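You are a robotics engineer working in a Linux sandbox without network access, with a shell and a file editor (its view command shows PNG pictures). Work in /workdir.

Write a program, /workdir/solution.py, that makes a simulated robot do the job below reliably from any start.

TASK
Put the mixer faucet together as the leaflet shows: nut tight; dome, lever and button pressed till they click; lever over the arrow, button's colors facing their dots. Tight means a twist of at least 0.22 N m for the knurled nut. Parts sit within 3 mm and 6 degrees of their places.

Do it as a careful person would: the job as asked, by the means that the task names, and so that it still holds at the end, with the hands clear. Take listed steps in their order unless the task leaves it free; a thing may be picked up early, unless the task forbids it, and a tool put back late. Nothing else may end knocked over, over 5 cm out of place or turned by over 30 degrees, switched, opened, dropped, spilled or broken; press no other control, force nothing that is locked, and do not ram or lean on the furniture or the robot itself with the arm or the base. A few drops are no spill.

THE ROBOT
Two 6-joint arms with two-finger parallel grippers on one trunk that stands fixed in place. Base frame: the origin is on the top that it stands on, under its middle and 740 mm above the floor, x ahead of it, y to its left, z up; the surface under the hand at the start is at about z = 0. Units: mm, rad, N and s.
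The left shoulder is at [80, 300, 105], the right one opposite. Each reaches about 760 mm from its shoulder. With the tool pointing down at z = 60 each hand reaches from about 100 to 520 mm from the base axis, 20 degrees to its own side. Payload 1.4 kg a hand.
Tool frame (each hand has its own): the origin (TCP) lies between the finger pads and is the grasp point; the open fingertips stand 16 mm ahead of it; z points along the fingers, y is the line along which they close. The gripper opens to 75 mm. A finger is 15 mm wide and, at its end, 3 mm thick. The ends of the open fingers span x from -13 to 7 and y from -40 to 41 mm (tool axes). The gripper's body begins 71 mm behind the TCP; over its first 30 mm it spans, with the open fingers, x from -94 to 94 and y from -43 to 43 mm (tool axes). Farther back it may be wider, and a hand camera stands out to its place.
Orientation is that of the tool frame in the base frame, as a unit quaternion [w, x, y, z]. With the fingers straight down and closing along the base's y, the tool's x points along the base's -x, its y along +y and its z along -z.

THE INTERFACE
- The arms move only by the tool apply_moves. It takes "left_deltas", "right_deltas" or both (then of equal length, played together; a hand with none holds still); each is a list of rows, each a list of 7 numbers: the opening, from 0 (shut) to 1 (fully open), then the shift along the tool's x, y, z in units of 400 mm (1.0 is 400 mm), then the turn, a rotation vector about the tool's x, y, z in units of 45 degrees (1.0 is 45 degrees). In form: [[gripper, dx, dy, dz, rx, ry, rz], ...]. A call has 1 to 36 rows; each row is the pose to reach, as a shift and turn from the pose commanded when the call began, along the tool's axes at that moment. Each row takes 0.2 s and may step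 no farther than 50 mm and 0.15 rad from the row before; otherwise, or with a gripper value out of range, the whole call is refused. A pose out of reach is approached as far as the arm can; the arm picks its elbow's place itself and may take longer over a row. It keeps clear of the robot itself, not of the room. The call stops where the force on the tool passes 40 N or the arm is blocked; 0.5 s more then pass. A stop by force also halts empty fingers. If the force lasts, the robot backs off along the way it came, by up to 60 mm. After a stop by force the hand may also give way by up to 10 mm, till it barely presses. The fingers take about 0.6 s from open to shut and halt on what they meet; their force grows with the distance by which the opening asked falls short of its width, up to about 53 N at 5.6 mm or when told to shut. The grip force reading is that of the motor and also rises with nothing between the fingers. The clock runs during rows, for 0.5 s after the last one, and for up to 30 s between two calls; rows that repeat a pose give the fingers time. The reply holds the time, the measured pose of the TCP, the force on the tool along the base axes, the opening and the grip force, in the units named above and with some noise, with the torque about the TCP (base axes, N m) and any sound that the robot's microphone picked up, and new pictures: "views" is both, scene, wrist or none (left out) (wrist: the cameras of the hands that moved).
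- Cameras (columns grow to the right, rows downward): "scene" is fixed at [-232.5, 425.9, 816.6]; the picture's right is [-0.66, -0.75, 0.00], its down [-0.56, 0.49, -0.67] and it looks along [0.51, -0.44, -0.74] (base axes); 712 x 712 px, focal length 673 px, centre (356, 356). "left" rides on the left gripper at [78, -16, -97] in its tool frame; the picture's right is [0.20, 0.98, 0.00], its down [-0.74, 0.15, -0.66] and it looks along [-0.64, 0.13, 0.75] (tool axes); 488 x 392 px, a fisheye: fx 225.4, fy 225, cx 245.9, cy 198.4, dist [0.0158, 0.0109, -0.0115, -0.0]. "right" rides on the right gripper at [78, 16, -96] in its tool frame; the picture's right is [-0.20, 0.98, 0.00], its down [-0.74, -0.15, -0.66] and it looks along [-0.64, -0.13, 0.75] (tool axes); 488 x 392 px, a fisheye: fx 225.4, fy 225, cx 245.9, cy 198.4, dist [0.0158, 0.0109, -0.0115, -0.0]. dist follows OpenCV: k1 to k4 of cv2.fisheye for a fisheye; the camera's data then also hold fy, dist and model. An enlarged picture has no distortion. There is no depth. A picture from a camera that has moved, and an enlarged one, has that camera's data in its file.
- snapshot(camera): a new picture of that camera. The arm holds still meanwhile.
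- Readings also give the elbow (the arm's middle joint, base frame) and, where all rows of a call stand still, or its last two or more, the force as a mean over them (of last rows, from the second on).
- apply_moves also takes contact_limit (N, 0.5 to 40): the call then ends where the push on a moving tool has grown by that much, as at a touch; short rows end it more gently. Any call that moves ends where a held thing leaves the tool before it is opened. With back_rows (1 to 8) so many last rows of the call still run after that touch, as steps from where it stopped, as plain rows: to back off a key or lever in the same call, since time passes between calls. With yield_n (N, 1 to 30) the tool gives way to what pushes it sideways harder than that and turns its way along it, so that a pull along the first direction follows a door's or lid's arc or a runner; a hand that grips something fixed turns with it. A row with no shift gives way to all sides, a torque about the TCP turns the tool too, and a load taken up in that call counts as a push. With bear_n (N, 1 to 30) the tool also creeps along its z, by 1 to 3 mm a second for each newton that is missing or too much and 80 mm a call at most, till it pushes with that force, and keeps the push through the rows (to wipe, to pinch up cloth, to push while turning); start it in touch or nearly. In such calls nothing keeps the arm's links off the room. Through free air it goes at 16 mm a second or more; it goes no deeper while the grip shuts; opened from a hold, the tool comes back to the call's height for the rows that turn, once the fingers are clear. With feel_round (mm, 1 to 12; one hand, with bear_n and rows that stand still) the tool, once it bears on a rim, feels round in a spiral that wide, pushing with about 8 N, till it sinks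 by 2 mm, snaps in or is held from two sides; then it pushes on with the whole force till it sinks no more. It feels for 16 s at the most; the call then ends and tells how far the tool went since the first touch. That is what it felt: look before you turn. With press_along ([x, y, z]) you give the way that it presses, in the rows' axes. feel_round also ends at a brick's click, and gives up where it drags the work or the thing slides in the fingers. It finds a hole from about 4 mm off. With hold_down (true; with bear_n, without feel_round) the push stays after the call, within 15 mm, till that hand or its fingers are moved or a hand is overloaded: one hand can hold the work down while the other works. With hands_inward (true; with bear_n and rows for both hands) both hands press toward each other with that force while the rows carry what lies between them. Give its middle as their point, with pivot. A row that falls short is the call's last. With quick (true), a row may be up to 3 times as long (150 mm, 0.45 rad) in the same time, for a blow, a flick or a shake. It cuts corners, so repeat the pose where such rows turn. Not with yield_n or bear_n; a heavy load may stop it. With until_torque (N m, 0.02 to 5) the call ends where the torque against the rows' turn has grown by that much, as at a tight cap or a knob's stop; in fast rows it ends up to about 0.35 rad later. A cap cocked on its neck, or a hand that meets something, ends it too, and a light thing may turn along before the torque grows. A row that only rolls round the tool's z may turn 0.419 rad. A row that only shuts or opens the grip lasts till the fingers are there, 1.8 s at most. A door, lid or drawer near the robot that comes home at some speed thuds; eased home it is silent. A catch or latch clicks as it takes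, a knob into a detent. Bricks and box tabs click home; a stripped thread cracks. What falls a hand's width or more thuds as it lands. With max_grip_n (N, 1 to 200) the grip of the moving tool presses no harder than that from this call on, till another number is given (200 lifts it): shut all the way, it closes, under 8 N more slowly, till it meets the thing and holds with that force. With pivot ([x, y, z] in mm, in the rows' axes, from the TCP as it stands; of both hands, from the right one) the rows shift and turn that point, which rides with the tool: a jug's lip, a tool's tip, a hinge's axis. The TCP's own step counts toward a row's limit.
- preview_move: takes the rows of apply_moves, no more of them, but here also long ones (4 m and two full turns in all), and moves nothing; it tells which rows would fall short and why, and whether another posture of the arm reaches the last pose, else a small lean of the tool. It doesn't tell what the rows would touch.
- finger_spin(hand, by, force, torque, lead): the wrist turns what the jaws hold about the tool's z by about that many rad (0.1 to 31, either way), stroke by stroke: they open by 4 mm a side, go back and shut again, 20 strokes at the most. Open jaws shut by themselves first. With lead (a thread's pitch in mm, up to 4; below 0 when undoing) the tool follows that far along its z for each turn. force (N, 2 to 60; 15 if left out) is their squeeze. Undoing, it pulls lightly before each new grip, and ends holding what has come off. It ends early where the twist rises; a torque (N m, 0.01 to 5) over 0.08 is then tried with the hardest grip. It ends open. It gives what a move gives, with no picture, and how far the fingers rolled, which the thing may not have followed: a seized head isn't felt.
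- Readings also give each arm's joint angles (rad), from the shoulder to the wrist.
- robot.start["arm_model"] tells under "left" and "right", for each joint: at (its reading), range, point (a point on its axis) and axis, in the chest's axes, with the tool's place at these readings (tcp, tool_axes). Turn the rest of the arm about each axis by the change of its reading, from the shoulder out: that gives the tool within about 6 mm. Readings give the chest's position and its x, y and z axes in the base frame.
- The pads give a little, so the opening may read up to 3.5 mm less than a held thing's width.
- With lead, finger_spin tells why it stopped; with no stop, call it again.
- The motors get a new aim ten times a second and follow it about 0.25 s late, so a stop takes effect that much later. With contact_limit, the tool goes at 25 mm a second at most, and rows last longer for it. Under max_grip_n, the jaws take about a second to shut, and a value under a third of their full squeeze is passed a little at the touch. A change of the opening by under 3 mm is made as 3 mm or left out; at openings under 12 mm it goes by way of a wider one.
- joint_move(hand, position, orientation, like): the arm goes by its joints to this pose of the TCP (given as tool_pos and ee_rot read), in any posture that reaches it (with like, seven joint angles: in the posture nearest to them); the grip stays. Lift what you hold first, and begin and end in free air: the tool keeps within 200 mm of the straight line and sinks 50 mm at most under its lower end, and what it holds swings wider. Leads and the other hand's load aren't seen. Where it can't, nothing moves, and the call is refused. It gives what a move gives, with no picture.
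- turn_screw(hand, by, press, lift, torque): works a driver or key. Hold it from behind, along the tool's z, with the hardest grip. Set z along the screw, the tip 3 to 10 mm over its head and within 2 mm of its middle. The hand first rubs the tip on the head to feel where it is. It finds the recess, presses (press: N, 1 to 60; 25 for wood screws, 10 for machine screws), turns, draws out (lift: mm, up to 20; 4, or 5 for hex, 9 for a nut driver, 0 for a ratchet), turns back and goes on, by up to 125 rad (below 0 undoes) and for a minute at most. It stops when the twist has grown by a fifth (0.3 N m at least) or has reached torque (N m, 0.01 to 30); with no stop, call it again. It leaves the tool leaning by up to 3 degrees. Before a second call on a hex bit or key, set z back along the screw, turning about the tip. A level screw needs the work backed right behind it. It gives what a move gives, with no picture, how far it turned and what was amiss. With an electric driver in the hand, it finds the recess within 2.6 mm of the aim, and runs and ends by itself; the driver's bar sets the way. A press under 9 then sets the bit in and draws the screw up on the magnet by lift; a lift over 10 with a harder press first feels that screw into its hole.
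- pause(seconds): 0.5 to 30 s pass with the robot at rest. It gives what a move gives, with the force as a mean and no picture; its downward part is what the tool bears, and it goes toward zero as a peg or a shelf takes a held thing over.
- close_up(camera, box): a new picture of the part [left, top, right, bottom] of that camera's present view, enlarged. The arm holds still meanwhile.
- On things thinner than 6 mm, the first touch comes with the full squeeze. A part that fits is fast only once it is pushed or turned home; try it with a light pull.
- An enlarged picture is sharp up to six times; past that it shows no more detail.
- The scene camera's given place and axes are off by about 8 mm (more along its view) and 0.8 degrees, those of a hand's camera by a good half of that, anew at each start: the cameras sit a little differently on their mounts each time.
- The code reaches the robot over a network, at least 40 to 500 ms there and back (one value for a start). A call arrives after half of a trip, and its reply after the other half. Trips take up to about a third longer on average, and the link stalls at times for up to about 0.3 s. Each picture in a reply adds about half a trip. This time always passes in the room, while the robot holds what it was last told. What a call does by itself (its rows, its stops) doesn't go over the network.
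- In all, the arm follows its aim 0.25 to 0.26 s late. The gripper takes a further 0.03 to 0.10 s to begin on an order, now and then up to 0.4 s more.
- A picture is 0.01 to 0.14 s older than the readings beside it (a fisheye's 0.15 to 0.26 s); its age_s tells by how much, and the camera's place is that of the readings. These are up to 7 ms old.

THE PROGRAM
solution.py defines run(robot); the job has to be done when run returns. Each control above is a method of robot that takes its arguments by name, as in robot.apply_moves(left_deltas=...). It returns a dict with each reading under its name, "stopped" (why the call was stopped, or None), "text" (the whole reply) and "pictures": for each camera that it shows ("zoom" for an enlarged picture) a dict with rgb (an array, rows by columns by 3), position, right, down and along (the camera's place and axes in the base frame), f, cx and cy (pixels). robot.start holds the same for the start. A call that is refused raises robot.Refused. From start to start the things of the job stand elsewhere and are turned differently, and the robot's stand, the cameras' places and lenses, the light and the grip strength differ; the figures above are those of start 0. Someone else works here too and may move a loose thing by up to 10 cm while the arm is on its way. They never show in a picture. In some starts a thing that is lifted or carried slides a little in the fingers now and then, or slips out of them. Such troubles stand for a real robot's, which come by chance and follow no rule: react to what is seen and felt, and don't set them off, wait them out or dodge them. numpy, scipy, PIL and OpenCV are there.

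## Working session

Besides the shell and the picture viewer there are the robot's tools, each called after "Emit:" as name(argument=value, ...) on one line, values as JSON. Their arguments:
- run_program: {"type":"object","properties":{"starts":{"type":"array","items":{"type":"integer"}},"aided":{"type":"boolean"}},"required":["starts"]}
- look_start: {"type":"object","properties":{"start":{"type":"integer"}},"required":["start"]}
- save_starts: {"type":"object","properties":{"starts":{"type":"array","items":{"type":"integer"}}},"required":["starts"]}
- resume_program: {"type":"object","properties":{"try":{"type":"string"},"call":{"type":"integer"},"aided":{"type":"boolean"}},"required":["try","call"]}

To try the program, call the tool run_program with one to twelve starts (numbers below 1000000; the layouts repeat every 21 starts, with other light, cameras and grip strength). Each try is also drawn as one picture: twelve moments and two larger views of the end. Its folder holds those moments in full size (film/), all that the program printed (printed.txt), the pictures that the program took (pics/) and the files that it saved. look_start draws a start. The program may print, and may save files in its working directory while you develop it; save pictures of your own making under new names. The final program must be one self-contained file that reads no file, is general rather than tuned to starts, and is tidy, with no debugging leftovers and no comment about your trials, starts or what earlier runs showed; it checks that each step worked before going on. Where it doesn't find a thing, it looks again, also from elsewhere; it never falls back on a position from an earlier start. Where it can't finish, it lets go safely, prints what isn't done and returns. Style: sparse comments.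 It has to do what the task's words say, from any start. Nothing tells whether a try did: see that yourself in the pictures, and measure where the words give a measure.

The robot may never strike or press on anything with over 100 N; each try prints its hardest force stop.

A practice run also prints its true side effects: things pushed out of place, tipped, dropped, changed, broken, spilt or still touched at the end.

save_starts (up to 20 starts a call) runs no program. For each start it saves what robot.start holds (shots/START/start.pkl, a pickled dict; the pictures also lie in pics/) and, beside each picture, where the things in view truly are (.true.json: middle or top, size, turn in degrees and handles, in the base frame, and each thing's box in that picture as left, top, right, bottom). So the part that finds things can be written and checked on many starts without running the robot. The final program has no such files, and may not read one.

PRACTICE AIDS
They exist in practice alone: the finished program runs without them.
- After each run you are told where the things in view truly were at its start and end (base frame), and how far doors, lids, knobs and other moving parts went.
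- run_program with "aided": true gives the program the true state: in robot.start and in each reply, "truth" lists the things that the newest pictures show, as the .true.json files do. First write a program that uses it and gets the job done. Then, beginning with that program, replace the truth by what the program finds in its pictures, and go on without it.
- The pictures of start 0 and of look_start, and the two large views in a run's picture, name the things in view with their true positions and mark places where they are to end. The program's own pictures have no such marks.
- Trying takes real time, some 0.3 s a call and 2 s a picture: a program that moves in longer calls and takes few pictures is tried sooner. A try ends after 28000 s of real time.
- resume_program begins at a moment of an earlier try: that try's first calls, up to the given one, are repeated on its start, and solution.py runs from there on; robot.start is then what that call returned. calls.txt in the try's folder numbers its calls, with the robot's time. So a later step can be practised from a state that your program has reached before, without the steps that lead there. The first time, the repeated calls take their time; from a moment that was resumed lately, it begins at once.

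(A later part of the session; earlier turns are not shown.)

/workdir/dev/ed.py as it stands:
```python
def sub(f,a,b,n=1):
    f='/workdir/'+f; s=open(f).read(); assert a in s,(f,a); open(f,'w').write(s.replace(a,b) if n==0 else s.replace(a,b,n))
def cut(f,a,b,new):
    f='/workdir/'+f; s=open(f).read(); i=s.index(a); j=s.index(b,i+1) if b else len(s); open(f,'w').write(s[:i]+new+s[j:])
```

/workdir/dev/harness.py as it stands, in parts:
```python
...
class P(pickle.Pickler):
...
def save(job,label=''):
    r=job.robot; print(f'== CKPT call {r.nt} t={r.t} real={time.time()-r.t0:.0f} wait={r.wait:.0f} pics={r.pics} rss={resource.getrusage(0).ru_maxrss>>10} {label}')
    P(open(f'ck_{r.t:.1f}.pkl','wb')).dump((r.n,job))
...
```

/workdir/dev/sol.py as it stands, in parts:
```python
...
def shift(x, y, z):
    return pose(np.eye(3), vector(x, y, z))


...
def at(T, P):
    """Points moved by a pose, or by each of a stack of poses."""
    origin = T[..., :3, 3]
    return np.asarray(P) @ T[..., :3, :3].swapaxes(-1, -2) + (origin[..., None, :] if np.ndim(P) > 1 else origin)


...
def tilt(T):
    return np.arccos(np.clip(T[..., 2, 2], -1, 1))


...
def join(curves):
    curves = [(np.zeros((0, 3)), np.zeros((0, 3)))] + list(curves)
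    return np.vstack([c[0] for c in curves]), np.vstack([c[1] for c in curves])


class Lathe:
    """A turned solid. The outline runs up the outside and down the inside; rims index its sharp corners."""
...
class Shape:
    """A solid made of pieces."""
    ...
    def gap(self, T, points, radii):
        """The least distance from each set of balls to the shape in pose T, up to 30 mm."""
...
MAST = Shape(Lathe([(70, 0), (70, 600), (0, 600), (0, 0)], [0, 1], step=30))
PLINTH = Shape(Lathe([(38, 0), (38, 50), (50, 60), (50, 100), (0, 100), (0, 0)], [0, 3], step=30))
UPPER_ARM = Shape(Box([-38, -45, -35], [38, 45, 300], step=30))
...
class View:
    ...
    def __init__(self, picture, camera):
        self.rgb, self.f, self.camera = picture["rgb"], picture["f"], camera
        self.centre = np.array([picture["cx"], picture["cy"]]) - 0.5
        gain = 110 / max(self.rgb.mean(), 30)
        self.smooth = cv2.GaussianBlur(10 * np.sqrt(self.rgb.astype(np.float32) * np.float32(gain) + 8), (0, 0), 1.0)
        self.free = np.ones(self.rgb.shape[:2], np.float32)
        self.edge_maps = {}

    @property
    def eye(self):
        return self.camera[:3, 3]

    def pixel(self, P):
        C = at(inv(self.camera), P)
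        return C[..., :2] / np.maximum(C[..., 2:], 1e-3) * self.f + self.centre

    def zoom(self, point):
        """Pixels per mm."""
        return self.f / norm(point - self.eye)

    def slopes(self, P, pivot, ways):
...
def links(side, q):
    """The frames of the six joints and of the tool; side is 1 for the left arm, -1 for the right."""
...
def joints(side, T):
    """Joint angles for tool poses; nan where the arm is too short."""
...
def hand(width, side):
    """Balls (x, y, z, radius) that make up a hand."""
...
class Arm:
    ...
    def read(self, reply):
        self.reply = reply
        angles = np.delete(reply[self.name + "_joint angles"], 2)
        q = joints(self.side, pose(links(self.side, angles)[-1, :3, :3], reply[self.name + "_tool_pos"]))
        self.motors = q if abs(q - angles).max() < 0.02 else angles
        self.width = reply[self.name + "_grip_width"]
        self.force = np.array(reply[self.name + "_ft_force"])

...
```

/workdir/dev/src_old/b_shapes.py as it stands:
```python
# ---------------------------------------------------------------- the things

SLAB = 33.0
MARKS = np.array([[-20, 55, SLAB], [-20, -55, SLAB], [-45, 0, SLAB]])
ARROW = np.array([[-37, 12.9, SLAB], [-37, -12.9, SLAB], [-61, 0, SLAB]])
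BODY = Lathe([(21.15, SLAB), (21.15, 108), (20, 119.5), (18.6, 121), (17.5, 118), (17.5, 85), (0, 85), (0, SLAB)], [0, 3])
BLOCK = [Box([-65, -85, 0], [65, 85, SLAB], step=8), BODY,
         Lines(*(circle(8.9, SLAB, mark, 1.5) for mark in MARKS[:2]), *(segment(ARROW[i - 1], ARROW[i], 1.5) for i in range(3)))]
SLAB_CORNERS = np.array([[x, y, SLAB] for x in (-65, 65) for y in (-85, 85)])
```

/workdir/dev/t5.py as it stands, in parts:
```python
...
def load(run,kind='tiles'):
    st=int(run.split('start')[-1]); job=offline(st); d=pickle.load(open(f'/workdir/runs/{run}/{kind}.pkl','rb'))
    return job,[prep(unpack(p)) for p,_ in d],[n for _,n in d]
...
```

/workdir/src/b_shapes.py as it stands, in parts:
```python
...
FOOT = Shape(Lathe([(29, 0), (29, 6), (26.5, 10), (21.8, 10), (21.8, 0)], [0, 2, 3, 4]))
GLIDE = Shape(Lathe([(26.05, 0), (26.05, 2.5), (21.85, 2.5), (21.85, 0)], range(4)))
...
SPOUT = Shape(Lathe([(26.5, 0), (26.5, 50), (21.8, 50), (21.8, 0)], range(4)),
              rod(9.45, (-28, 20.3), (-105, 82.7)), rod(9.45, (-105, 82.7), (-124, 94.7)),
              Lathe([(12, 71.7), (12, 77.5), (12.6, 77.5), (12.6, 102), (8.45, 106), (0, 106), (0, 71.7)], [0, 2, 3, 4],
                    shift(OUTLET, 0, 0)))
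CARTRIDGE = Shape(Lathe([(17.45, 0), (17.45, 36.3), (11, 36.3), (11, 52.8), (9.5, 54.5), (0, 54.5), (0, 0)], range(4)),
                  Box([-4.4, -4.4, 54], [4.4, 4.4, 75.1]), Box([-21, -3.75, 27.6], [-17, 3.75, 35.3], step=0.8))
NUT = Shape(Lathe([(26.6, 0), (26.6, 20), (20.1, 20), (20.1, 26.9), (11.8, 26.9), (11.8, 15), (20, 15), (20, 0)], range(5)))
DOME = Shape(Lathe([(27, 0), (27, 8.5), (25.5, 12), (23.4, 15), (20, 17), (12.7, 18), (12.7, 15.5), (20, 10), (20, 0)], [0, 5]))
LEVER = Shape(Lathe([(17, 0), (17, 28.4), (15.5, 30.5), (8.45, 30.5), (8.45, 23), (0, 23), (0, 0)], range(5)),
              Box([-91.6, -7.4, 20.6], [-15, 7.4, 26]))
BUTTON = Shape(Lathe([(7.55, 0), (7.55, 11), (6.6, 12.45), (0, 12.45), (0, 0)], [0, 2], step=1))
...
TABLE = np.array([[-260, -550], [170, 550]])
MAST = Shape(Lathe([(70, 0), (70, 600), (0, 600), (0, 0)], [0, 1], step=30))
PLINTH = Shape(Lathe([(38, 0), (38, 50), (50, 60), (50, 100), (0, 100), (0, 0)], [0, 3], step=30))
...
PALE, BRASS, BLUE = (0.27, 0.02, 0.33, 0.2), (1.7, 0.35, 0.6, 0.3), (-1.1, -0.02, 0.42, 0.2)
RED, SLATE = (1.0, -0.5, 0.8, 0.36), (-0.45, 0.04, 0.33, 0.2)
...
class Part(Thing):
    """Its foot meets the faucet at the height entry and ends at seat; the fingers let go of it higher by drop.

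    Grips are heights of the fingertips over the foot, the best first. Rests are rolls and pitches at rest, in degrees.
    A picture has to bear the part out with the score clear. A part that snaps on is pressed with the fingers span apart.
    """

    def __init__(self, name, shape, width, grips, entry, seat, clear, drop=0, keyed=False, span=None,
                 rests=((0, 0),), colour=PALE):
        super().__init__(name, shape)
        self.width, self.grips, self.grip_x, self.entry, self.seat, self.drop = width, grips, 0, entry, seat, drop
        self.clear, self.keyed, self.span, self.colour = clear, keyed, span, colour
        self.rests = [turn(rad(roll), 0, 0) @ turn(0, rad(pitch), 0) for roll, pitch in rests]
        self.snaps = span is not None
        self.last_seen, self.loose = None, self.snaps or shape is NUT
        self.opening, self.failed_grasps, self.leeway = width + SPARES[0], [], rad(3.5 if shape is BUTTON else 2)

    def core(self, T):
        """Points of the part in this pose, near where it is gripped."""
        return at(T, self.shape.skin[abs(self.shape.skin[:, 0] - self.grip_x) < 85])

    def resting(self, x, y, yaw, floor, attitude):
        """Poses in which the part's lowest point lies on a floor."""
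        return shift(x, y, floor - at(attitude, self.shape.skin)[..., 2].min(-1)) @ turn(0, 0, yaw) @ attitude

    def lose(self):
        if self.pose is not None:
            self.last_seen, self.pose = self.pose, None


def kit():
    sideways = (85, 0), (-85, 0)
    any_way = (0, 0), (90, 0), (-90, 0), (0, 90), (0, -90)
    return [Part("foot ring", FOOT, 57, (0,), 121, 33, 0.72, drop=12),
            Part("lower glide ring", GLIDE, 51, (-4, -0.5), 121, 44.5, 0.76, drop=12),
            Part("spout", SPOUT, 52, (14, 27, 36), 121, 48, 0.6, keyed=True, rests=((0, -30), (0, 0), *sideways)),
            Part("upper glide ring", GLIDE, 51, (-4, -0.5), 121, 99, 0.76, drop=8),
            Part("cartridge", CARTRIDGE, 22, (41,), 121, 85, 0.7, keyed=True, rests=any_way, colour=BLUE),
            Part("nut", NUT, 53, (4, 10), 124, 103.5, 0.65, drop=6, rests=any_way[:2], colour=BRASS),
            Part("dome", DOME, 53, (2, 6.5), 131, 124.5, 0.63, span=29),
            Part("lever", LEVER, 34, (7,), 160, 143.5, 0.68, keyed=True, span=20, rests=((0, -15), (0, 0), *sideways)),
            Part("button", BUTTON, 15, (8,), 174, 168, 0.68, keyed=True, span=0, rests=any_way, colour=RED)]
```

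```bash
cd /workdir/dev; python3 - <<'E'
from ed import *
# shapes
sub('src/b_shapes.py',"MAST = Shape(Lathe([(70, 0), (70, 600), (0, 600), (0, 0)], [0, 1], step=30))","MAST = Shape(Lathe([(60, 0), (60, 70), (40, 120), (40, 600), (0, 600), (0, 0)], [0, 3], step=30))")
sub('src/b_shapes.py',"""    Grips are heights of the fingertips over the foot, the best first. Rests are rolls and pitches at rest, in degrees.
""","""    Grips are heights of the fingertips over the foot, the best first; waists are where it is pinched when it has fallen over.
    Rests are its rolls and pitches at rest, in degrees, the proper one first.
""")
sub('src/b_shapes.py',"rests=((0, 0),), colour=PALE):","rests=((0, 0),), waists=(), colour=PALE):")
sub('src/b_shapes.py',"self.clear, self.keyed, self.span, self.colour = clear, keyed, span, colour","self.clear, self.keyed, self.span, self.waists, self.colour = clear, keyed, span, waists, colour")
sub('src/b_shapes.py',"""    def core(self, T):""",'''    @property
    def fallen(self):
        return self.pose is not None and tilt(self.pose) > rad(55)

    def core(self, T):''')
cut('src/b_shapes.py',"def kit():",None,'''def kit():
    sideways = (85, 0), (-85, 0)
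    any_way = (0, 0), (90, 0), (-90, 0), (0, 90), (0, -90), (180, 0)
    return [Part("foot ring", FOOT, 57, (0,), 121, 33, 0.72, drop=12),
            Part("lower glide ring", GLIDE, 51, (-4, -0.5), 121, 44.5, 0.76, drop=12),
            Part("spout", SPOUT, 52, (14, 27, 36), 121, 48, 0.6, keyed=True, rests=((0, -30), (0, 0), *sideways), waists=(25, 43)),
            Part("upper glide ring", GLIDE, 51, (-4, -0.5), 121, 99, 0.76, drop=8),
            Part("cartridge", CARTRIDGE, 22, (41,), 121, 85, 0.7, keyed=True, rests=any_way[:5], waists=(45, 49), colour=BLUE),
            Part("nut", NUT, 53, (4, 10), 124, 103.5, 0.65, drop=6, rests=((0, 0), (90, 0), (180, 0)), waists=(8, 14), colour=BRASS),
            Part("dome", DOME, 53, (2, 6.5), 131, 124.5, 0.63, span=29),
            Part("lever", LEVER, 34, (7,), 160, 143.5, 0.68, keyed=True, span=20, rests=((0, -15), (0, 0), *sideways, (177, 0)),
                 waists=(7, 12)),
            Part("button", BUTTON, 15, (8,), 174, 167.5, 0.68, keyed=True, span=0, rests=any_way, waists=(5, 7.5), colour=RED)]

''') if False else None
E
sed -n 1,30p ed.py; tail -c 200 ../src/b_shapes.py | cat -A | tail -4
```

```text
def sub(f,a,b,n=1):
    f='/workdir/'+f; s=open(f).read(); assert a in s,(f,a); open(f,'w').write(s.replace(a,b) if n==0 else s.replace(a,b,n))
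def cut(f,a,b,new):
    f='/workdir/'+f; s=open(f).read(); i=s.index(a); j=s.index(b,i+1) if b else len(s); open(f,'w').write(s[:i]+new+s[j:])
, 34, (7,), 160, 143.5, 0.68, keyed=True, span=20, rests=((0, -15), (0, 0), *sideways)),$
            Part("button", BUTTON, 15, (8,), 174, 168, 0.68, keyed=True, span=0, rests=any_way, colour=RED)]$
$
$
```

```bash
cd /workdir/dev; python3 - <<'E'
import pickle,re,collections
o=pickle.load(open('../runs/035_start2/probe.pkl','rb'))
print(collections.Counter(t[:150] for *_,t in o if 'short' not in t).most_common(5))
for k,s,op,T,t in o:
    if '(row 1:' in t: print(len(T),t[:170])
E
```

```text
[('every row is in reach', 153)]
29 left hand would fall short: row 1, 2, 17, 18, 19, 20, 21, 22, 23, 24, 25, 26, 27, 28, 29 (row 1: the arm would meet the robot's body; short by 6.0 mm and 0.017 rad; no cl
36 right hand would fall short: row 1, 2, 3, 4, 5, 6, 7, 8, 9, 10, 11, 12, 13, 14, 15, 16, 17, 18, 19, 20, 21, 22, 23, 24, 25, 26, 27, 28, 29, 30, 31, 32, 33, 34, 35, 36 (ro
36 right hand would fall short: row 1, 2, 3, 4, 5, 6, 7, 8, 9, 10, 11, 12, 13, 14, 15, 16, 17, 18, 19, 20, 21, 22, 23, 24, 25, 26, 27, 28, 29, 30, 31, 32, 33, 34, 35, 36 (ro
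34 right hand would fall short: row 1, 2, 3, 4, 5, 6, 7, 8, 9, 10, 11, 12, 13, 14, 15, 16, 17, 18, 19, 20, 21, 22, 23, 24, 25, 26, 27, 28, 29, 30, 31, 32, 33, 34 (row 1: the
22 right hand would fall short: row 1, 2, 3, 4, 5, 6, 7, 8, 9, 10, 11, 12, 13, 14, 15, 16, 17, 18, 19, 20, 21, 22 (row 1: joint 4 at its end (1 is at the shoulder); short by
36 right hand would fall short: row 1, 2, 3, 4, 5, 6, 7, 8, 9, 10, 11, 12, 13, 14, 15, 16, 17, 18, 19, 20, 21, 22, 23, 24, 25, 26, 27, 28, 29, 30, 31, 32, 33, 34, 35, 36 (ro
27 right hand would fall short: row 1, 2, 3, 4, 5, 6, 7, 8, 9, 10, 11, 12, 13, 14, 15, 16, 17, 18, 19, 20, 21, 22, 23, 24, 25, 26, 27 (row 1: joint 4 at its end (1 is at the
36 right hand would fall short: row 1, 2, 3, 4, 5, 6, 7, 8, 9, 10, 11, 12, 13, 14, 15, 16, 17, 18, 19, 20, 21, 22, 23, 24, 25, 26, 27, 28, 29, 30, 31, 32, 33, 34, 35, 36 (ro
36 right hand would fall short: row 1, 2, 3, 4, 5, 6, 7, 8, 9, 10, 11, 12, 13, 14, 15, 16, 17, 18, 19, 20, 21, 22, 23, 24, 25, 26, 27, 28, 29, 30, 31, 32, 33, 34, 35, 36 (ro
31 right hand would fall short: row 1, 2, 3, 4, 5, 6, 7, 8, 9, 10, 11, 12, 13, 14, 15, 16, 17, 18, 19, 20, 21, 22, 23, 24, 25, 26, 27, 28, 29, 30, 31 (row 1: the arm would m
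36 left hand would fall short: row 1, 2, 3, 4, 17, 18, 19, 20, 21, 22, 23, 24, 25, 26, 27, 28, 29, 30, 31, 32, 33, 34, 35, 36 (row 1: the arm would meet the robot's body; sh
36 right hand would fall short: row 1, 2, 3, 4, 5, 6, 7, 8, 9, 10, 11, 12, 13, 14, 15, 16, 17, 18, 19, 20, 21, 22, 23, 24, 25, 26, 27, 28, 29, 30, 31, 32, 33, 34, 35, 36 (ro
36 right hand would fall short: row 1, 2, 3, 4, 5, 6, 7, 8, 9, 10, 11, 12, 13, 14, 15, 16, 17, 18, 19, 20, 21, 22, 23, 24, 25, 26, 27, 28, 29, 30, 31, 32, 33, 34, 35, 36 (ro
36 left hand would fall short: row 1, 2, 3, 4, 5, 6, 7, 8, 9, 10, 11, 12, 13, 14, 15, 16, 17, 18, 19, 20, 21, 22, 23, 24, 25, 26, 27, 28, 29, 30, 31, 32, 33, 34, 35, 36 (row
36 right hand would fall short: row 1, 2, 3, 4, 5, 6, 7, 8, 9, 10, 11, 12, 13, 14, 15, 16, 17, 18, 19, 20, 21, 22, 23, 24, 25, 26, 27, 28, 29, 30, 31, 32, 33, 34, 35, 36 (ro
34 left hand would fall short: row 1, 2, 3, 4, 5, 6, 7, 8, 9, 10, 11, 12, 13, 14, 15, 16, 17, 18, 19, 20, 21, 22, 23, 24, 25, 26, 27, 28, 29, 30, 31, 32, 33, 34 (row 1: the 
36 right hand would fall short: row 1, 2, 3, 4, 5, 6, 7, 8, 9, 10, 11, 12, 13, 14, 15, 16, 17, 18, 19, 20, 21, 22, 23, 24, 25, 26, 27, 28, 29, 30, 31, 32, 33, 34, 35, 36 (ro
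36 right hand would fall short: row 1, 2, 3, 4, 5, 6, 7, 8, 9, 10, 11, 12, 13, 14, 15, 16, 17, 18, 19, 20, 21, 22, 23, 24, 25, 26, 27, 28, 29, 30, 31, 32, 33, 34, 35, 36 (ro
36 right hand would fall short: row 1, 2, 3, 4, 5, 6, 7, 8, 9, 10, 11, 12, 13, 14, 15, 16, 17, 18, 19, 20, 21, 22, 23, 24, 25, 26, 27, 28, 29, 30, 31, 32, 33, 34, 35, 36 (ro
36 right hand would fall short: row 1, 2, 3, 4, 5, 6, 7, 8, 9, 10, 11, 12, 13, 14, 15, 16, 17, 18, 19, 20, 21, 22, 23, 24, 25, 26, 27, 28, 29, 30, 31, 32, 33, 34, 35, 36 (ro
12 right hand would fall short: row 1 (row 1: joint 4 at its end (1 is at the shoulder); short by 124.0 mm and 1.169 rad; another posture of the arm reaches the last pose)
33 left hand would fall short: row 1, 2, 3, 4, 5, 6, 7, 8, 9, 10, 11, 12, 13, 14, 15, 16, 17, 18, 19, 20, 21, 22, 23, 24, 25, 26, 27, 28, 29, 30, 31, 32, 33 (row 1: the arm 
36 right hand would fall short: row 1, 2, 3, 4, 5, 6, 7, 8, 9, 10, 11, 12, 13, 14, 15, 16, 17, 18, 19, 20, 21, 22, 23, 24, 25, 26, 27, 28, 29, 30, 31, 32, 33, 34, 35, 36 (ro
36 right hand would fall short: row 1, 2, 3, 4, 5, 6, 7, 8, 9, 10, 11, 12, 13, 14, 15, 16, 17, 18, 19, 20, 21, 22, 23, 24, 25, 26, 27, 28, 29, 30, 31, 32, 33, 34, 35, 36 (ro
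36 right hand would fall short: row 1, 2, 3, 4, 5, 6, 7, 8, 9, 10, 11, 12, 13, 14, 15, 16, 17, 18, 19, 20, 21, 22, 23, 24, 25, 26, 27, 28, 29, 30, 31, 32, 33, 34, 35, 36 (ro
36 right hand would fall short: row 1, 2, 3, 4, 5, 6, 7, 8, 9, 10, 11, 12, 13, 14, 15, 16, 17, 18, 19, 20, 21, 22, 23, 24, 25, 26, 27, 28, 29, 30, 31, 32, 33, 34, 35, 36 (ro
33 right hand would fall short: row 1, 2, 3, 4, 5, 6, 7, 8, 9, 10, 11, 12, 13, 14, 15, 16, 17, 18, 19, 20, 21, 22, 23, 24, 25, 26, 27, 28, 29, 30, 31, 32, 33 (row 1: the arm
36 left hand would fall short: row 1, 2, 3, 4, 5, 6, 7, 8, 9, 10, 11, 12, 13, 14, 15, 16, 17, 18, 19, 20, 21, 22, 23, 24, 25, 26, 27, 28, 29, 30, 31, 32, 33, 34, 35, 36 (row
36 right hand would fall short: row 1, 2, 3, 4, 5, 6, 7, 8, 9, 10, 11, 12, 13, 14, 15, 16, 17, 18, 19, 20, 21, 22, 23, 24, 25, 26, 27, 28, 29, 30, 31, 32, 33, 34, 35, 36 (ro
31 left hand would fall short: row 1, 2, 3, 4, 5, 6, 7, 8, 9, 10, 11, 12, 13, 14, 15, 16, 17, 18, 19, 20, 21, 22, 23, 24, 25, 26, 27, 28, 29, 30, 31 (row 1: the arm would me
34 right hand would fall short: row 1, 2, 3, 4, 5, 6, 7, 8, 9, 10, 11, 12, 13, 14, 15, 16, 17, 18, 19, 20, 21, 22, 23, 24, 25, 26, 27, 28, 29, 30, 31, 32, 33, 34 (row 1: the
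35 right hand would fall short: row 1, 2, 3, 4, 5, 6, 7, 8, 9, 10, 11, 12, 13, 14, 15, 16, 17, 18, 19, 20, 21, 22, 23, 24, 25, 26, 27, 28, 29, 30, 31, 32, 33, 34, 35 (row 1:
36 right hand would fall short: row 1, 2, 3, 4, 5, 6, 7, 8, 9, 10, 11, 12, 13, 14, 15, 16, 17, 18, 19, 20, 21, 22, 23, 24, 25, 26, 27, 28, 29, 30, 31, 32, 33, 34, 35, 36 (ro
36 right hand would fall short: row 1, 2, 3, 4, 5, 6, 7, 8, 9, 10, 11, 12, 13, 14, 15, 16, 17, 18, 19, 20, 21, 22, 23, 24, 25, 26, 27, 28, 29, 30, 31, 32, 33, 34, 35, 36 (ro
36 right hand would fall short: row 1, 2, 3, 4, 5, 6, 7, 8, 9, 10, 11, 12, 13, 14, 15, 16, 17, 18, 19, 20, 21, 22, 23, 24, 25, 26, 27, 28, 29, 30, 31, 32, 33, 34, 35, 36 (ro
36 right hand would fall short: row 1, 2, 3, 4, 5, 6, 7, 8, 9, 10, 11, 12, 13, 14, 15, 16, 17, 18, 19, 20, 21, 22, 23, 24, 25, 26, 27, 28, 29, 30, 31, 32, 33, 34, 35, 36 (ro
36 right hand would fall short: row 1, 2, 3, 4, 5, 6, 7, 8, 9, 10, 11, 12, 13, 14, 15, 16, 17, 18, 19, 20, 21, 22, 23, 24, 25, 26, 27, 28, 29, 30, 31, 32, 33, 34, 35, 36 (ro
36 right hand would fall short: row 1, 2, 3, 4, 5, 6, 7, 8, 9, 10, 11, 12, 13, 14, 15, 16, 17, 18, 19, 20, 21, 22, 23, 24, 25, 26, 27, 28, 29, 30, 31, 32, 33, 34, 35, 36 (ro
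36 right hand would fall short: row 1, 2, 3, 4, 5, 6, 7, 8, 9, 10, 11, 12, 13, 14, 15, 16, 17, 18, 19, 20, 21, 22, 23, 24, 25, 26, 27, 28, 29, 30, 31, 32, 33, 34, 35, 36 (ro
19 right hand would fall short: row 1 (row 1: joint 4 at its end (1 is at the shoulder); short by 266.0 mm and 0.838 rad; another posture of the arm reaches the last pose)
36 left hand would fall short: row 1, 2, 3, 4, 5, 6, 7, 8, 9, 10, 11, 12, 13, 14, 15, 16, 17, 18, 19, 36 (row 1: the arm would meet the robot's body; short by 64.0 mm and 0.
36 left hand would fall short: row 1, 2, 3, 25, 26, 27, 28, 29, 30, 31, 32, 33, 34, 35, 36 (row 1: the arm would meet the robot's body; short by 38.0 mm and 0.105 rad; no cl
36 left hand would fall short: row 1, 2, 3, 4, 5, 6, 7, 8, 9, 10, 11, 12, 13, 14, 15, 16, 17, 18, 19, 20, 21, 22, 23, 24, 25, 26, 27, 28, 29, 30, 31, 32, 33, 34, 35, 36 (row
36 left hand would fall short: row 1, 30, 31, 32, 33, 34, 35, 36 (row 1: the arm would meet the robot's body; short by 18.0 mm and 0.087 rad; no clear posture reaches the la
36 left hand would fall short: row 1, 2, 3, 4, 5, 6, 7, 8, 9, 10, 11, 12, 13, 14, 15, 16, 17, 18, 19, 20, 21, 22, 23, 24, 25, 26, 27, 28, 29, 30, 31, 32, 33, 34, 35, 36 (row
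36 left hand would fall short: row 1, 2, 3, 4, 5, 6, 7, 8, 9, 10, 11, 12, 13, 14, 15, 16, 17, 18, 19, 20, 21, 22, 23, 24, 25, 26, 27, 28, 29, 30, 31, 32, 33, 34, 35, 36 (row
36 left hand would fall short: row 1, 2, 3, 4, 5, 6, 7, 8, 9, 10, 11, 12, 13, 14, 15, 16, 17, 18, 19, 20, 21, 22, 23, 24, 25, 26, 27, 28, 29, 30, 31, 32, 33, 34, 35, 36 (row
36 left hand would fall short: row 1, 2, 3, 4, 5, 6, 7, 8, 9, 10, 11, 12, 13, 14, 15, 16, 17, 18, 19, 20, 21, 22, 23, 24, 25, 26, 27, 28, 29, 30, 31, 32, 33, 34, 35, 36 (row
36 left hand would fall short: row 1, 2, 3, 4, 5, 31, 32, 33, 34, 35, 36 (row 1: the arm would meet the robot's body; short by 42.0 mm and 0.105 rad; no clear posture reache
36 left hand would fall short: row 1, 2, 3, 4, 5, 6, 7, 8, 9, 10, 11, 12, 13, 14, 15, 16, 17, 18, 19, 20, 21, 22, 23, 24, 25, 26, 27, 28, 29, 30, 31, 32, 33, 34, 35, 36 (row
36 left hand would fall short: row 1, 2, 3, 4, 5, 6, 7, 8, 9, 10, 11, 12, 13, 14, 15, 16, 17, 18, 19, 20, 21, 22, 23, 24, 25, 26, 27, 28, 29, 30, 31, 32, 33, 34, 35, 36 (row
36 left hand would fall short: row 1, 2, 3, 4, 5, 6, 7, 8, 9, 10, 11, 12, 13, 14, 15, 16, 17, 18, 19, 20, 21, 22, 23, 24, 25, 26, 27, 28, 29, 30, 31, 32, 33, 34, 35, 36 (row
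36 left hand would fall short: row 1, 2, 3, 4, 5, 6, 7, 8, 9, 10, 11, 12, 13, 14, 15, 16, 17, 18, 19, 20, 21, 22, 23, 24, 25, 26, 27, 28, 29, 30, 31, 32, 33, 34, 35, 36 (row
36 left hand would fall short: row 1, 2, 3, 4, 5, 6, 7, 8, 9, 10, 11, 12, 13, 14, 15, 16, 17, 18, 19, 20, 21, 22, 23, 24, 25, 26, 27, 28, 29, 30, 31, 32, 33, 34, 35, 36 (row
36 left hand would fall short: row 1, 2, 3, 4, 5, 6, 7, 8, 9, 10, 11, 12, 13, 14, 15, 16, 17, 18, 19, 20, 21, 22, 23, 24, 25, 26, 27, 28, 29, 30, 31, 32, 33, 34, 35, 36 (row
36 left hand would fall short: row 1, 2, 3, 4, 5, 6, 7, 8, 9, 10, 11, 12, 13, 14 (row 1: the arm would meet the robot's body; short by 3.0 mm and 0.0 rad; no clear posture r
36 left hand would fall short: row 1, 2, 3, 4, 5, 6, 7, 8, 9, 10, 11, 12, 13, 14, 15, 16, 17, 18, 19, 20, 21, 22, 23, 24, 25, 26, 27, 28, 29, 30, 31, 32, 33, 34, 35, 36 (row
```

```bash
cd /workdir/dev; cat > probe1d.py <<'E'
from harness import *
import re
import matplotlib; matplotlib.use('Agg'); import matplotlib.pyplot as plt
o=pickle.load(open('../runs/035_start2/probe.pkl','rb'))
R=[]
for kind,side,op,T,t in o:
    if kind=='cross' or 'joint' in t.partition('(')[2][:20]: continue
    bad=set(map(int,re.findall(r'\d+',t.partition('(')[0])))
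    q=joints(side,T); F=links(side,q); b=hand(75,side); P=at(T,b[:,:3])
    g=np.minimum(np.minimum(UPPER_ARM.gap(F[1],P,b[:,3]),PLINTH.gap(shift(60,300*side,0),P,b[:,3])),MAST.gap(np.eye(4),P,b[:,3]))
    for i in range(len(T)): R.append((*q[i],g[i],i+1 in bad,side))
R=np.array(R); np.save('probe_rows.npy',R); far=R[:,6]>25; bad=R[:,7]>0
print(far.sum(),(far&bad).sum())
f,a=plt.subplots(2,2,figsize=(12,9))
for ax,(i,j) in zip(a.flat,((3,4),(3,5),(4,5),(1,2))):
    ax.plot(R[far&~bad,i],R[far&~bad,j],'g.',ms=1); ax.plot(R[far&bad,i],R[far&bad,j],'r.',ms=3); ax.set_xlabel(f'q{i}'); ax.set_ylabel(f'q{j}')
plt.tight_layout(); plt.savefig('../m.png',dpi=90)
for lo in range(-30,25,5): s=(R[:,6]>=lo)&(R[:,6]<lo+5); print(lo,s.sum(),bad[s].mean().round(2))
E
python3 probe1d.py
```

```text
Traceback (most recent call last):
  File "/workdir/dev/probe1d.py", line 3, in <module>
    import matplotlib; matplotlib.use('Agg'); import matplotlib.pyplot as plt
    ^^^^^^^^^^^^^^^^^
ModuleNotFoundError: No module named 'matplotlib'
```

View /workdir/m.png

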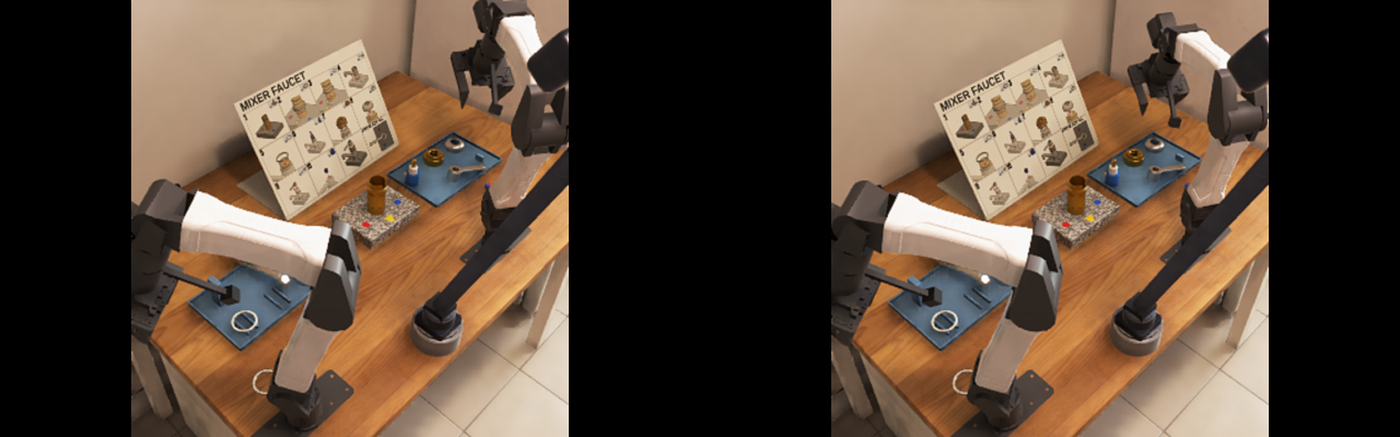

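```bash
cd /workdir/dev; python3 - <<'E'
s=open('probe1d.py').read()
s=s.replace("import matplotlib; matplotlib.use('Agg'); import matplotlib.pyplot as plt\n","")
i=s.index("f,a=plt"); j=s.index("for lo in")
s=s[:i]+'''for i,j in ((1,2),(3,4),(4,5)):
    print('rows q%d cols q%d'%(i,j)); bj=np.linspace(R[:,j].min(),R[:,j].max(),15); bi=np.linspace(R[:,i].min(),R[:,i].max(),11); print('      ',' '.join(f'{v:5.2f}' for v in bj[:-1]))
    for a,b in zip(bi,bi[1:]):
        print(f'{a:6.2f}',' '.join((lambda s:f'{bad[s].mean():5.2f}' if s.any() else '    -')(far&(R[:,i]>=a)&(R[:,i]<=b)&(R[:,j]>=c)&(R[:,j]<=d)) for c,d in zip(bj,bj[1:])))
'''+s[j:]
open('probe1d.py','w').write(s)
E
python3 probe1d.py
```

```text
11036 324
rows q1 cols q2
        0.88  1.02  1.17  1.31  1.46  1.61  1.75  1.90  2.04  2.19  2.34  2.48  2.63  2.77
 -1.51     -     -     -     -     -     -     -     -     -     -     -     -     -     -
 -1.27     -     -     -     -     -     -     -     -     -     -     -     -     -     -
 -1.03     -     -     -     -     -     -     -     -  0.00  0.00  0.00     -  0.00  0.00
 -0.79     -     -     -     -     -     -  0.00  0.00  0.00  0.00  0.07  0.09  0.46  0.31
 -0.55     -     -     -     -     -     -  0.00  0.00  0.00  0.01  0.05  0.13  0.31  0.00
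 -0.31     -     -     -     -  0.00  0.00  0.00  0.00  0.02  0.04  0.04  0.02  0.20     -
 -0.07     -     -     -     -  0.00  0.00  0.00  0.01  0.02  0.02  0.03  0.08  0.00     -
  0.18     -     -  0.00  0.00  0.00  0.00  0.00  0.02  0.02  0.02  0.00     -     -     -
  0.42  0.00  0.00  0.00  0.00  0.00  0.03  0.04  0.02  0.00     -     -     -     -     -
  0.66  0.00  0.00  0.00  0.00  0.00  0.04  0.00     -     -     -     -     -     -     -
rows q3 cols q4
        0.88  0.98  1.08  1.18  1.29  1.39  1.49  1.60  1.70  1.80  1.91  2.01  2.11  2.22
  0.13     -     -     -     -     -  0.18  0.00  0.00     -     -     -     -     -     -
  0.27     -     -     -  0.00  1.00  0.00  0.60     -     -  0.00  0.33  0.00     -     -
  0.41     -  0.50  0.31  0.00  0.17  0.00  0.00  0.00  0.25  0.59  0.33  0.50  0.00     -
  0.55  0.00     -  0.00  0.00  0.39  0.00  0.00  0.20  0.00  0.16  0.06  0.27  0.04     -
  0.68  0.15  0.00  0.00  0.00  0.00  0.10  0.02  0.22  0.00  0.00  0.33  0.05  0.00  0.00
  0.82  0.00  0.00  0.03  0.00  0.00  0.05  0.00  0.04  0.06  0.00  0.10  0.02  0.00  0.00
  0.96  0.00  0.00  0.01  0.01  0.01  0.00  0.03  0.02  0.04  0.00  0.00  0.10  0.00  0.00
  1.10  0.00  0.00  0.00  0.00  0.11  0.02  0.02  0.00  0.01  0.00  0.00  0.18  0.00  0.00
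  1.24  0.00  0.00  0.00  0.00  0.00  0.00  0.00  0.03  0.00  0.00  0.00  0.00  0.00  0.00
  1.38  0.00  0.00  0.00  0.00  0.00  0.00  0.00  0.03  0.00  0.00  0.00  0.00  0.00  0.00
rows q4 cols q5
       -2.04 -1.75 -1.46 -1.17 -0.87 -0.58 -0.29 -0.00  0.29  0.58  0.87  1.17  1.46  1.75
  0.88  0.00  0.00  0.00  0.00  0.00     -     -     -  0.00  0.00  0.00  0.12  0.00     -
  1.02  0.00  0.00  0.01  0.00  0.06  0.14  0.00  0.00  0.00  0.00  0.05  0.00  0.00     -
  1.16  0.00  0.00  0.00  0.00  0.00  0.00  0.00  0.00  0.00  0.02  0.02  0.00  0.00     -
  1.31  0.00  0.00  0.01  0.05  0.00  0.03  0.00  0.00  0.11  0.00  0.00  0.00  0.00     -
  1.45  0.00  0.04  0.00  0.00  0.00  0.01  0.02  0.05  0.04  0.02  0.00  0.04  0.00     -
  1.60  0.00  0.00  0.00  0.00  0.00  0.02  0.11  0.04  0.06  0.03  0.17  0.00  0.00  0.00
  1.74     -  0.00  0.00  0.00  0.00  0.00  0.00  0.00  0.03  0.09  0.00  0.00  0.00  0.00
  1.89     -  0.00  0.00  0.00  0.00  0.00  0.00  0.00  0.27  0.11  0.06  0.00  0.02  0.00
  2.03     -     -  0.00  0.00  0.00  0.00  0.00  0.00  0.00  0.29  0.08  0.20  0.00  0.00
  2.18     -     -     -     -     -     -     -     -     -     -  0.00  0.00  0.00  0.00
-30 1162 0.89
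-25 1254 0.87
-20 1268 0.8
-15 1225 0.67
-10 1109 0.53
-5 1156 0.35
0 1041 0.22
5 995 0.16
10 982 0.14
15 1021 0.13
20 950 0.09
```

```bash
cd /workdir/dev; python3 - <<'E'
from harness import *
R=np.load('probe_rows.npy'); R=R[R[:,6]>12]; bad=R[:,7]>0
out=[]
for side in (1,-1):
    S=R[R[:,8]==side]; T=links(side,S[:,:6])[-1]; b=hand(75,side); P=at(T,b[:,:3])-[60,300*side,0]; P[...,1]*=side
    out.append(np.c_[P[:,-1],(P[:,-1,2]-22),(P[:,-34:-9,2]-15).min(1),P[:,:-34,2].min(1),S[:,7],T[:,:3,3]-[60,300*side,0]])
O=np.concatenate(out); bad=O[:,6]>0
for lo in range(-30,120,10): s=(O[:,3]>=lo)&(O[:,3]<lo+10); print('cam low',lo,s.sum(),bad[s].mean().round(2) if s.any() else '')
print('cam x (rows) y (cols), cam low<60')
ys=range(-200,200,25); print('    ',' '.join(f'{y:4}' for y in ys))
for x in range(-25,250,25):
    print(f'{x:4}',' '.join((lambda s:f'{bad[s].mean():4.1f}' if s.any() else '   -')((O[:,3]<60)&(O[:,0]>=x)&(O[:,0]<x+25)&(O[:,1]>=y)&(O[:,1]<y+25)) for y in ys))
print('cam low>60')
for x in range(-25,250,25):
    print(f'{x:4}',' '.join((lambda s:f'{bad[s].mean():4.1f}' if s.any() else '   -')((O[:,3]>60)&(O[:,0]>=x)&(O[:,0]<x+25)&(O[:,1]>=y)&(O[:,1]<y+25)) for y in ys))
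E
```

```text
cam low -30 0 
cam low -20 0 
cam low -10 0 
cam low 0 0 
cam low 10 141 0.1
cam low 20 136 0.4
cam low 30 215 0.29
cam low 40 264 0.06
cam low 50 290 0.17
cam low 60 377 0.02
cam low 70 438 0.12
cam low 80 803 0.1
cam low 90 653 0.02
cam low 100 780 0.04
cam low 110 1462 0.03
cam x (rows) y (cols), cam low<60
     -200 -175 -150 -125 -100  -75  -50  -25    0   25   50   75  100  125  150  175
 -25  0.0  0.0  0.2  0.5  1.0    -    -    -    -    -    -  1.0  1.0  0.3  0.0  0.0
   0  0.0  0.0  0.0  0.8  1.0    -    -    -    -    -    -  1.0  0.6    -  0.0  0.0
  25  0.0  0.0  0.3  0.8    -    -    -    -    -    -    -  0.9  0.4    -    -  0.0
  50  0.0  0.0  0.6  0.7  0.0  0.0  0.0    -    -  0.0  0.2  0.0  0.0  0.0    -  0.0
  75    -  0.0  0.6  0.0    -  0.2  0.0  0.0    -  0.0  0.0  0.0  0.0  0.0    -    -
 100    -    -  0.9  0.0  1.0  0.6  0.2  0.0  0.3  0.0  0.0  0.0  0.0    -    -    -
 125    -    -  1.0  0.0  0.2  0.2  1.0  0.0  0.0  0.0  0.0    -  0.0    -    -    -
 150    -    -    -  0.0  0.0    -    -  0.0  0.0  0.0    -  1.0  0.2  0.0    -    -
 175    -    -    -  0.0  0.0  0.0    -  0.0  0.0  0.0  0.0    -    -  0.0  0.0    -
 200    -    -    -  0.0  0.0  0.0    -  0.0  0.0  0.0  0.0    -    -    -    -    -
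 225  0.0    -    -    -    -    -    -    -  0.0  0.0  0.0    -    -    -    -    -
cam low>60
 -25  0.0  0.2  0.2  0.1  0.1  0.0  0.0  0.0  0.0    -  0.0  0.0  0.0  0.0  0.0  0.0
   0  0.1  0.2  0.1  0.2  0.1  0.0  0.0  0.0  0.0  0.0  0.0  0.0  0.0  0.0  0.0  0.0
  25  0.2  0.1  0.2  0.2  0.2  0.1  0.0  0.0  0.0  0.0  0.0  0.0  0.0  0.0  0.0  0.0
  50  0.1  0.2  0.2  0.1  0.1  0.0  0.0  0.0  0.0  0.0  0.0  0.0  0.0  0.0  0.1  0.0
  75  0.1  0.0  0.1  0.1  0.1  0.1  0.0  0.0  0.0  0.0  0.0  0.1  0.0  0.0  0.1  0.1
 100  0.0  0.0  0.1  0.1  0.0  0.0  0.0  0.0  0.0  0.1  0.0  0.0  0.0  0.0  0.0  0.0
 125  0.0  0.0  0.0  0.0  0.0  0.0  0.0  0.0  0.0  0.0  0.0  0.0  0.0  0.0  0.1  0.0
 150  0.0  0.0  0.1  0.0  0.0  0.0  0.1  0.0  0.0  0.0  0.0  0.0  0.0  0.0  0.0  0.0
 175  0.1  0.2  0.0  0.0  0.0  0.0  0.0  0.0  0.0  0.0  0.0  0.0  0.0  0.0  0.0  0.0
 200  0.0  0.0  0.0  0.0  0.0  0.0  0.0  0.0  0.0  0.0  0.0  0.0  0.0  0.0  0.0    -
 225  0.0  0.0  0.0    -  0.0  0.0  0.0  0.0  0.0  0.0  0.0  0.0  0.0  0.0    -    -
```

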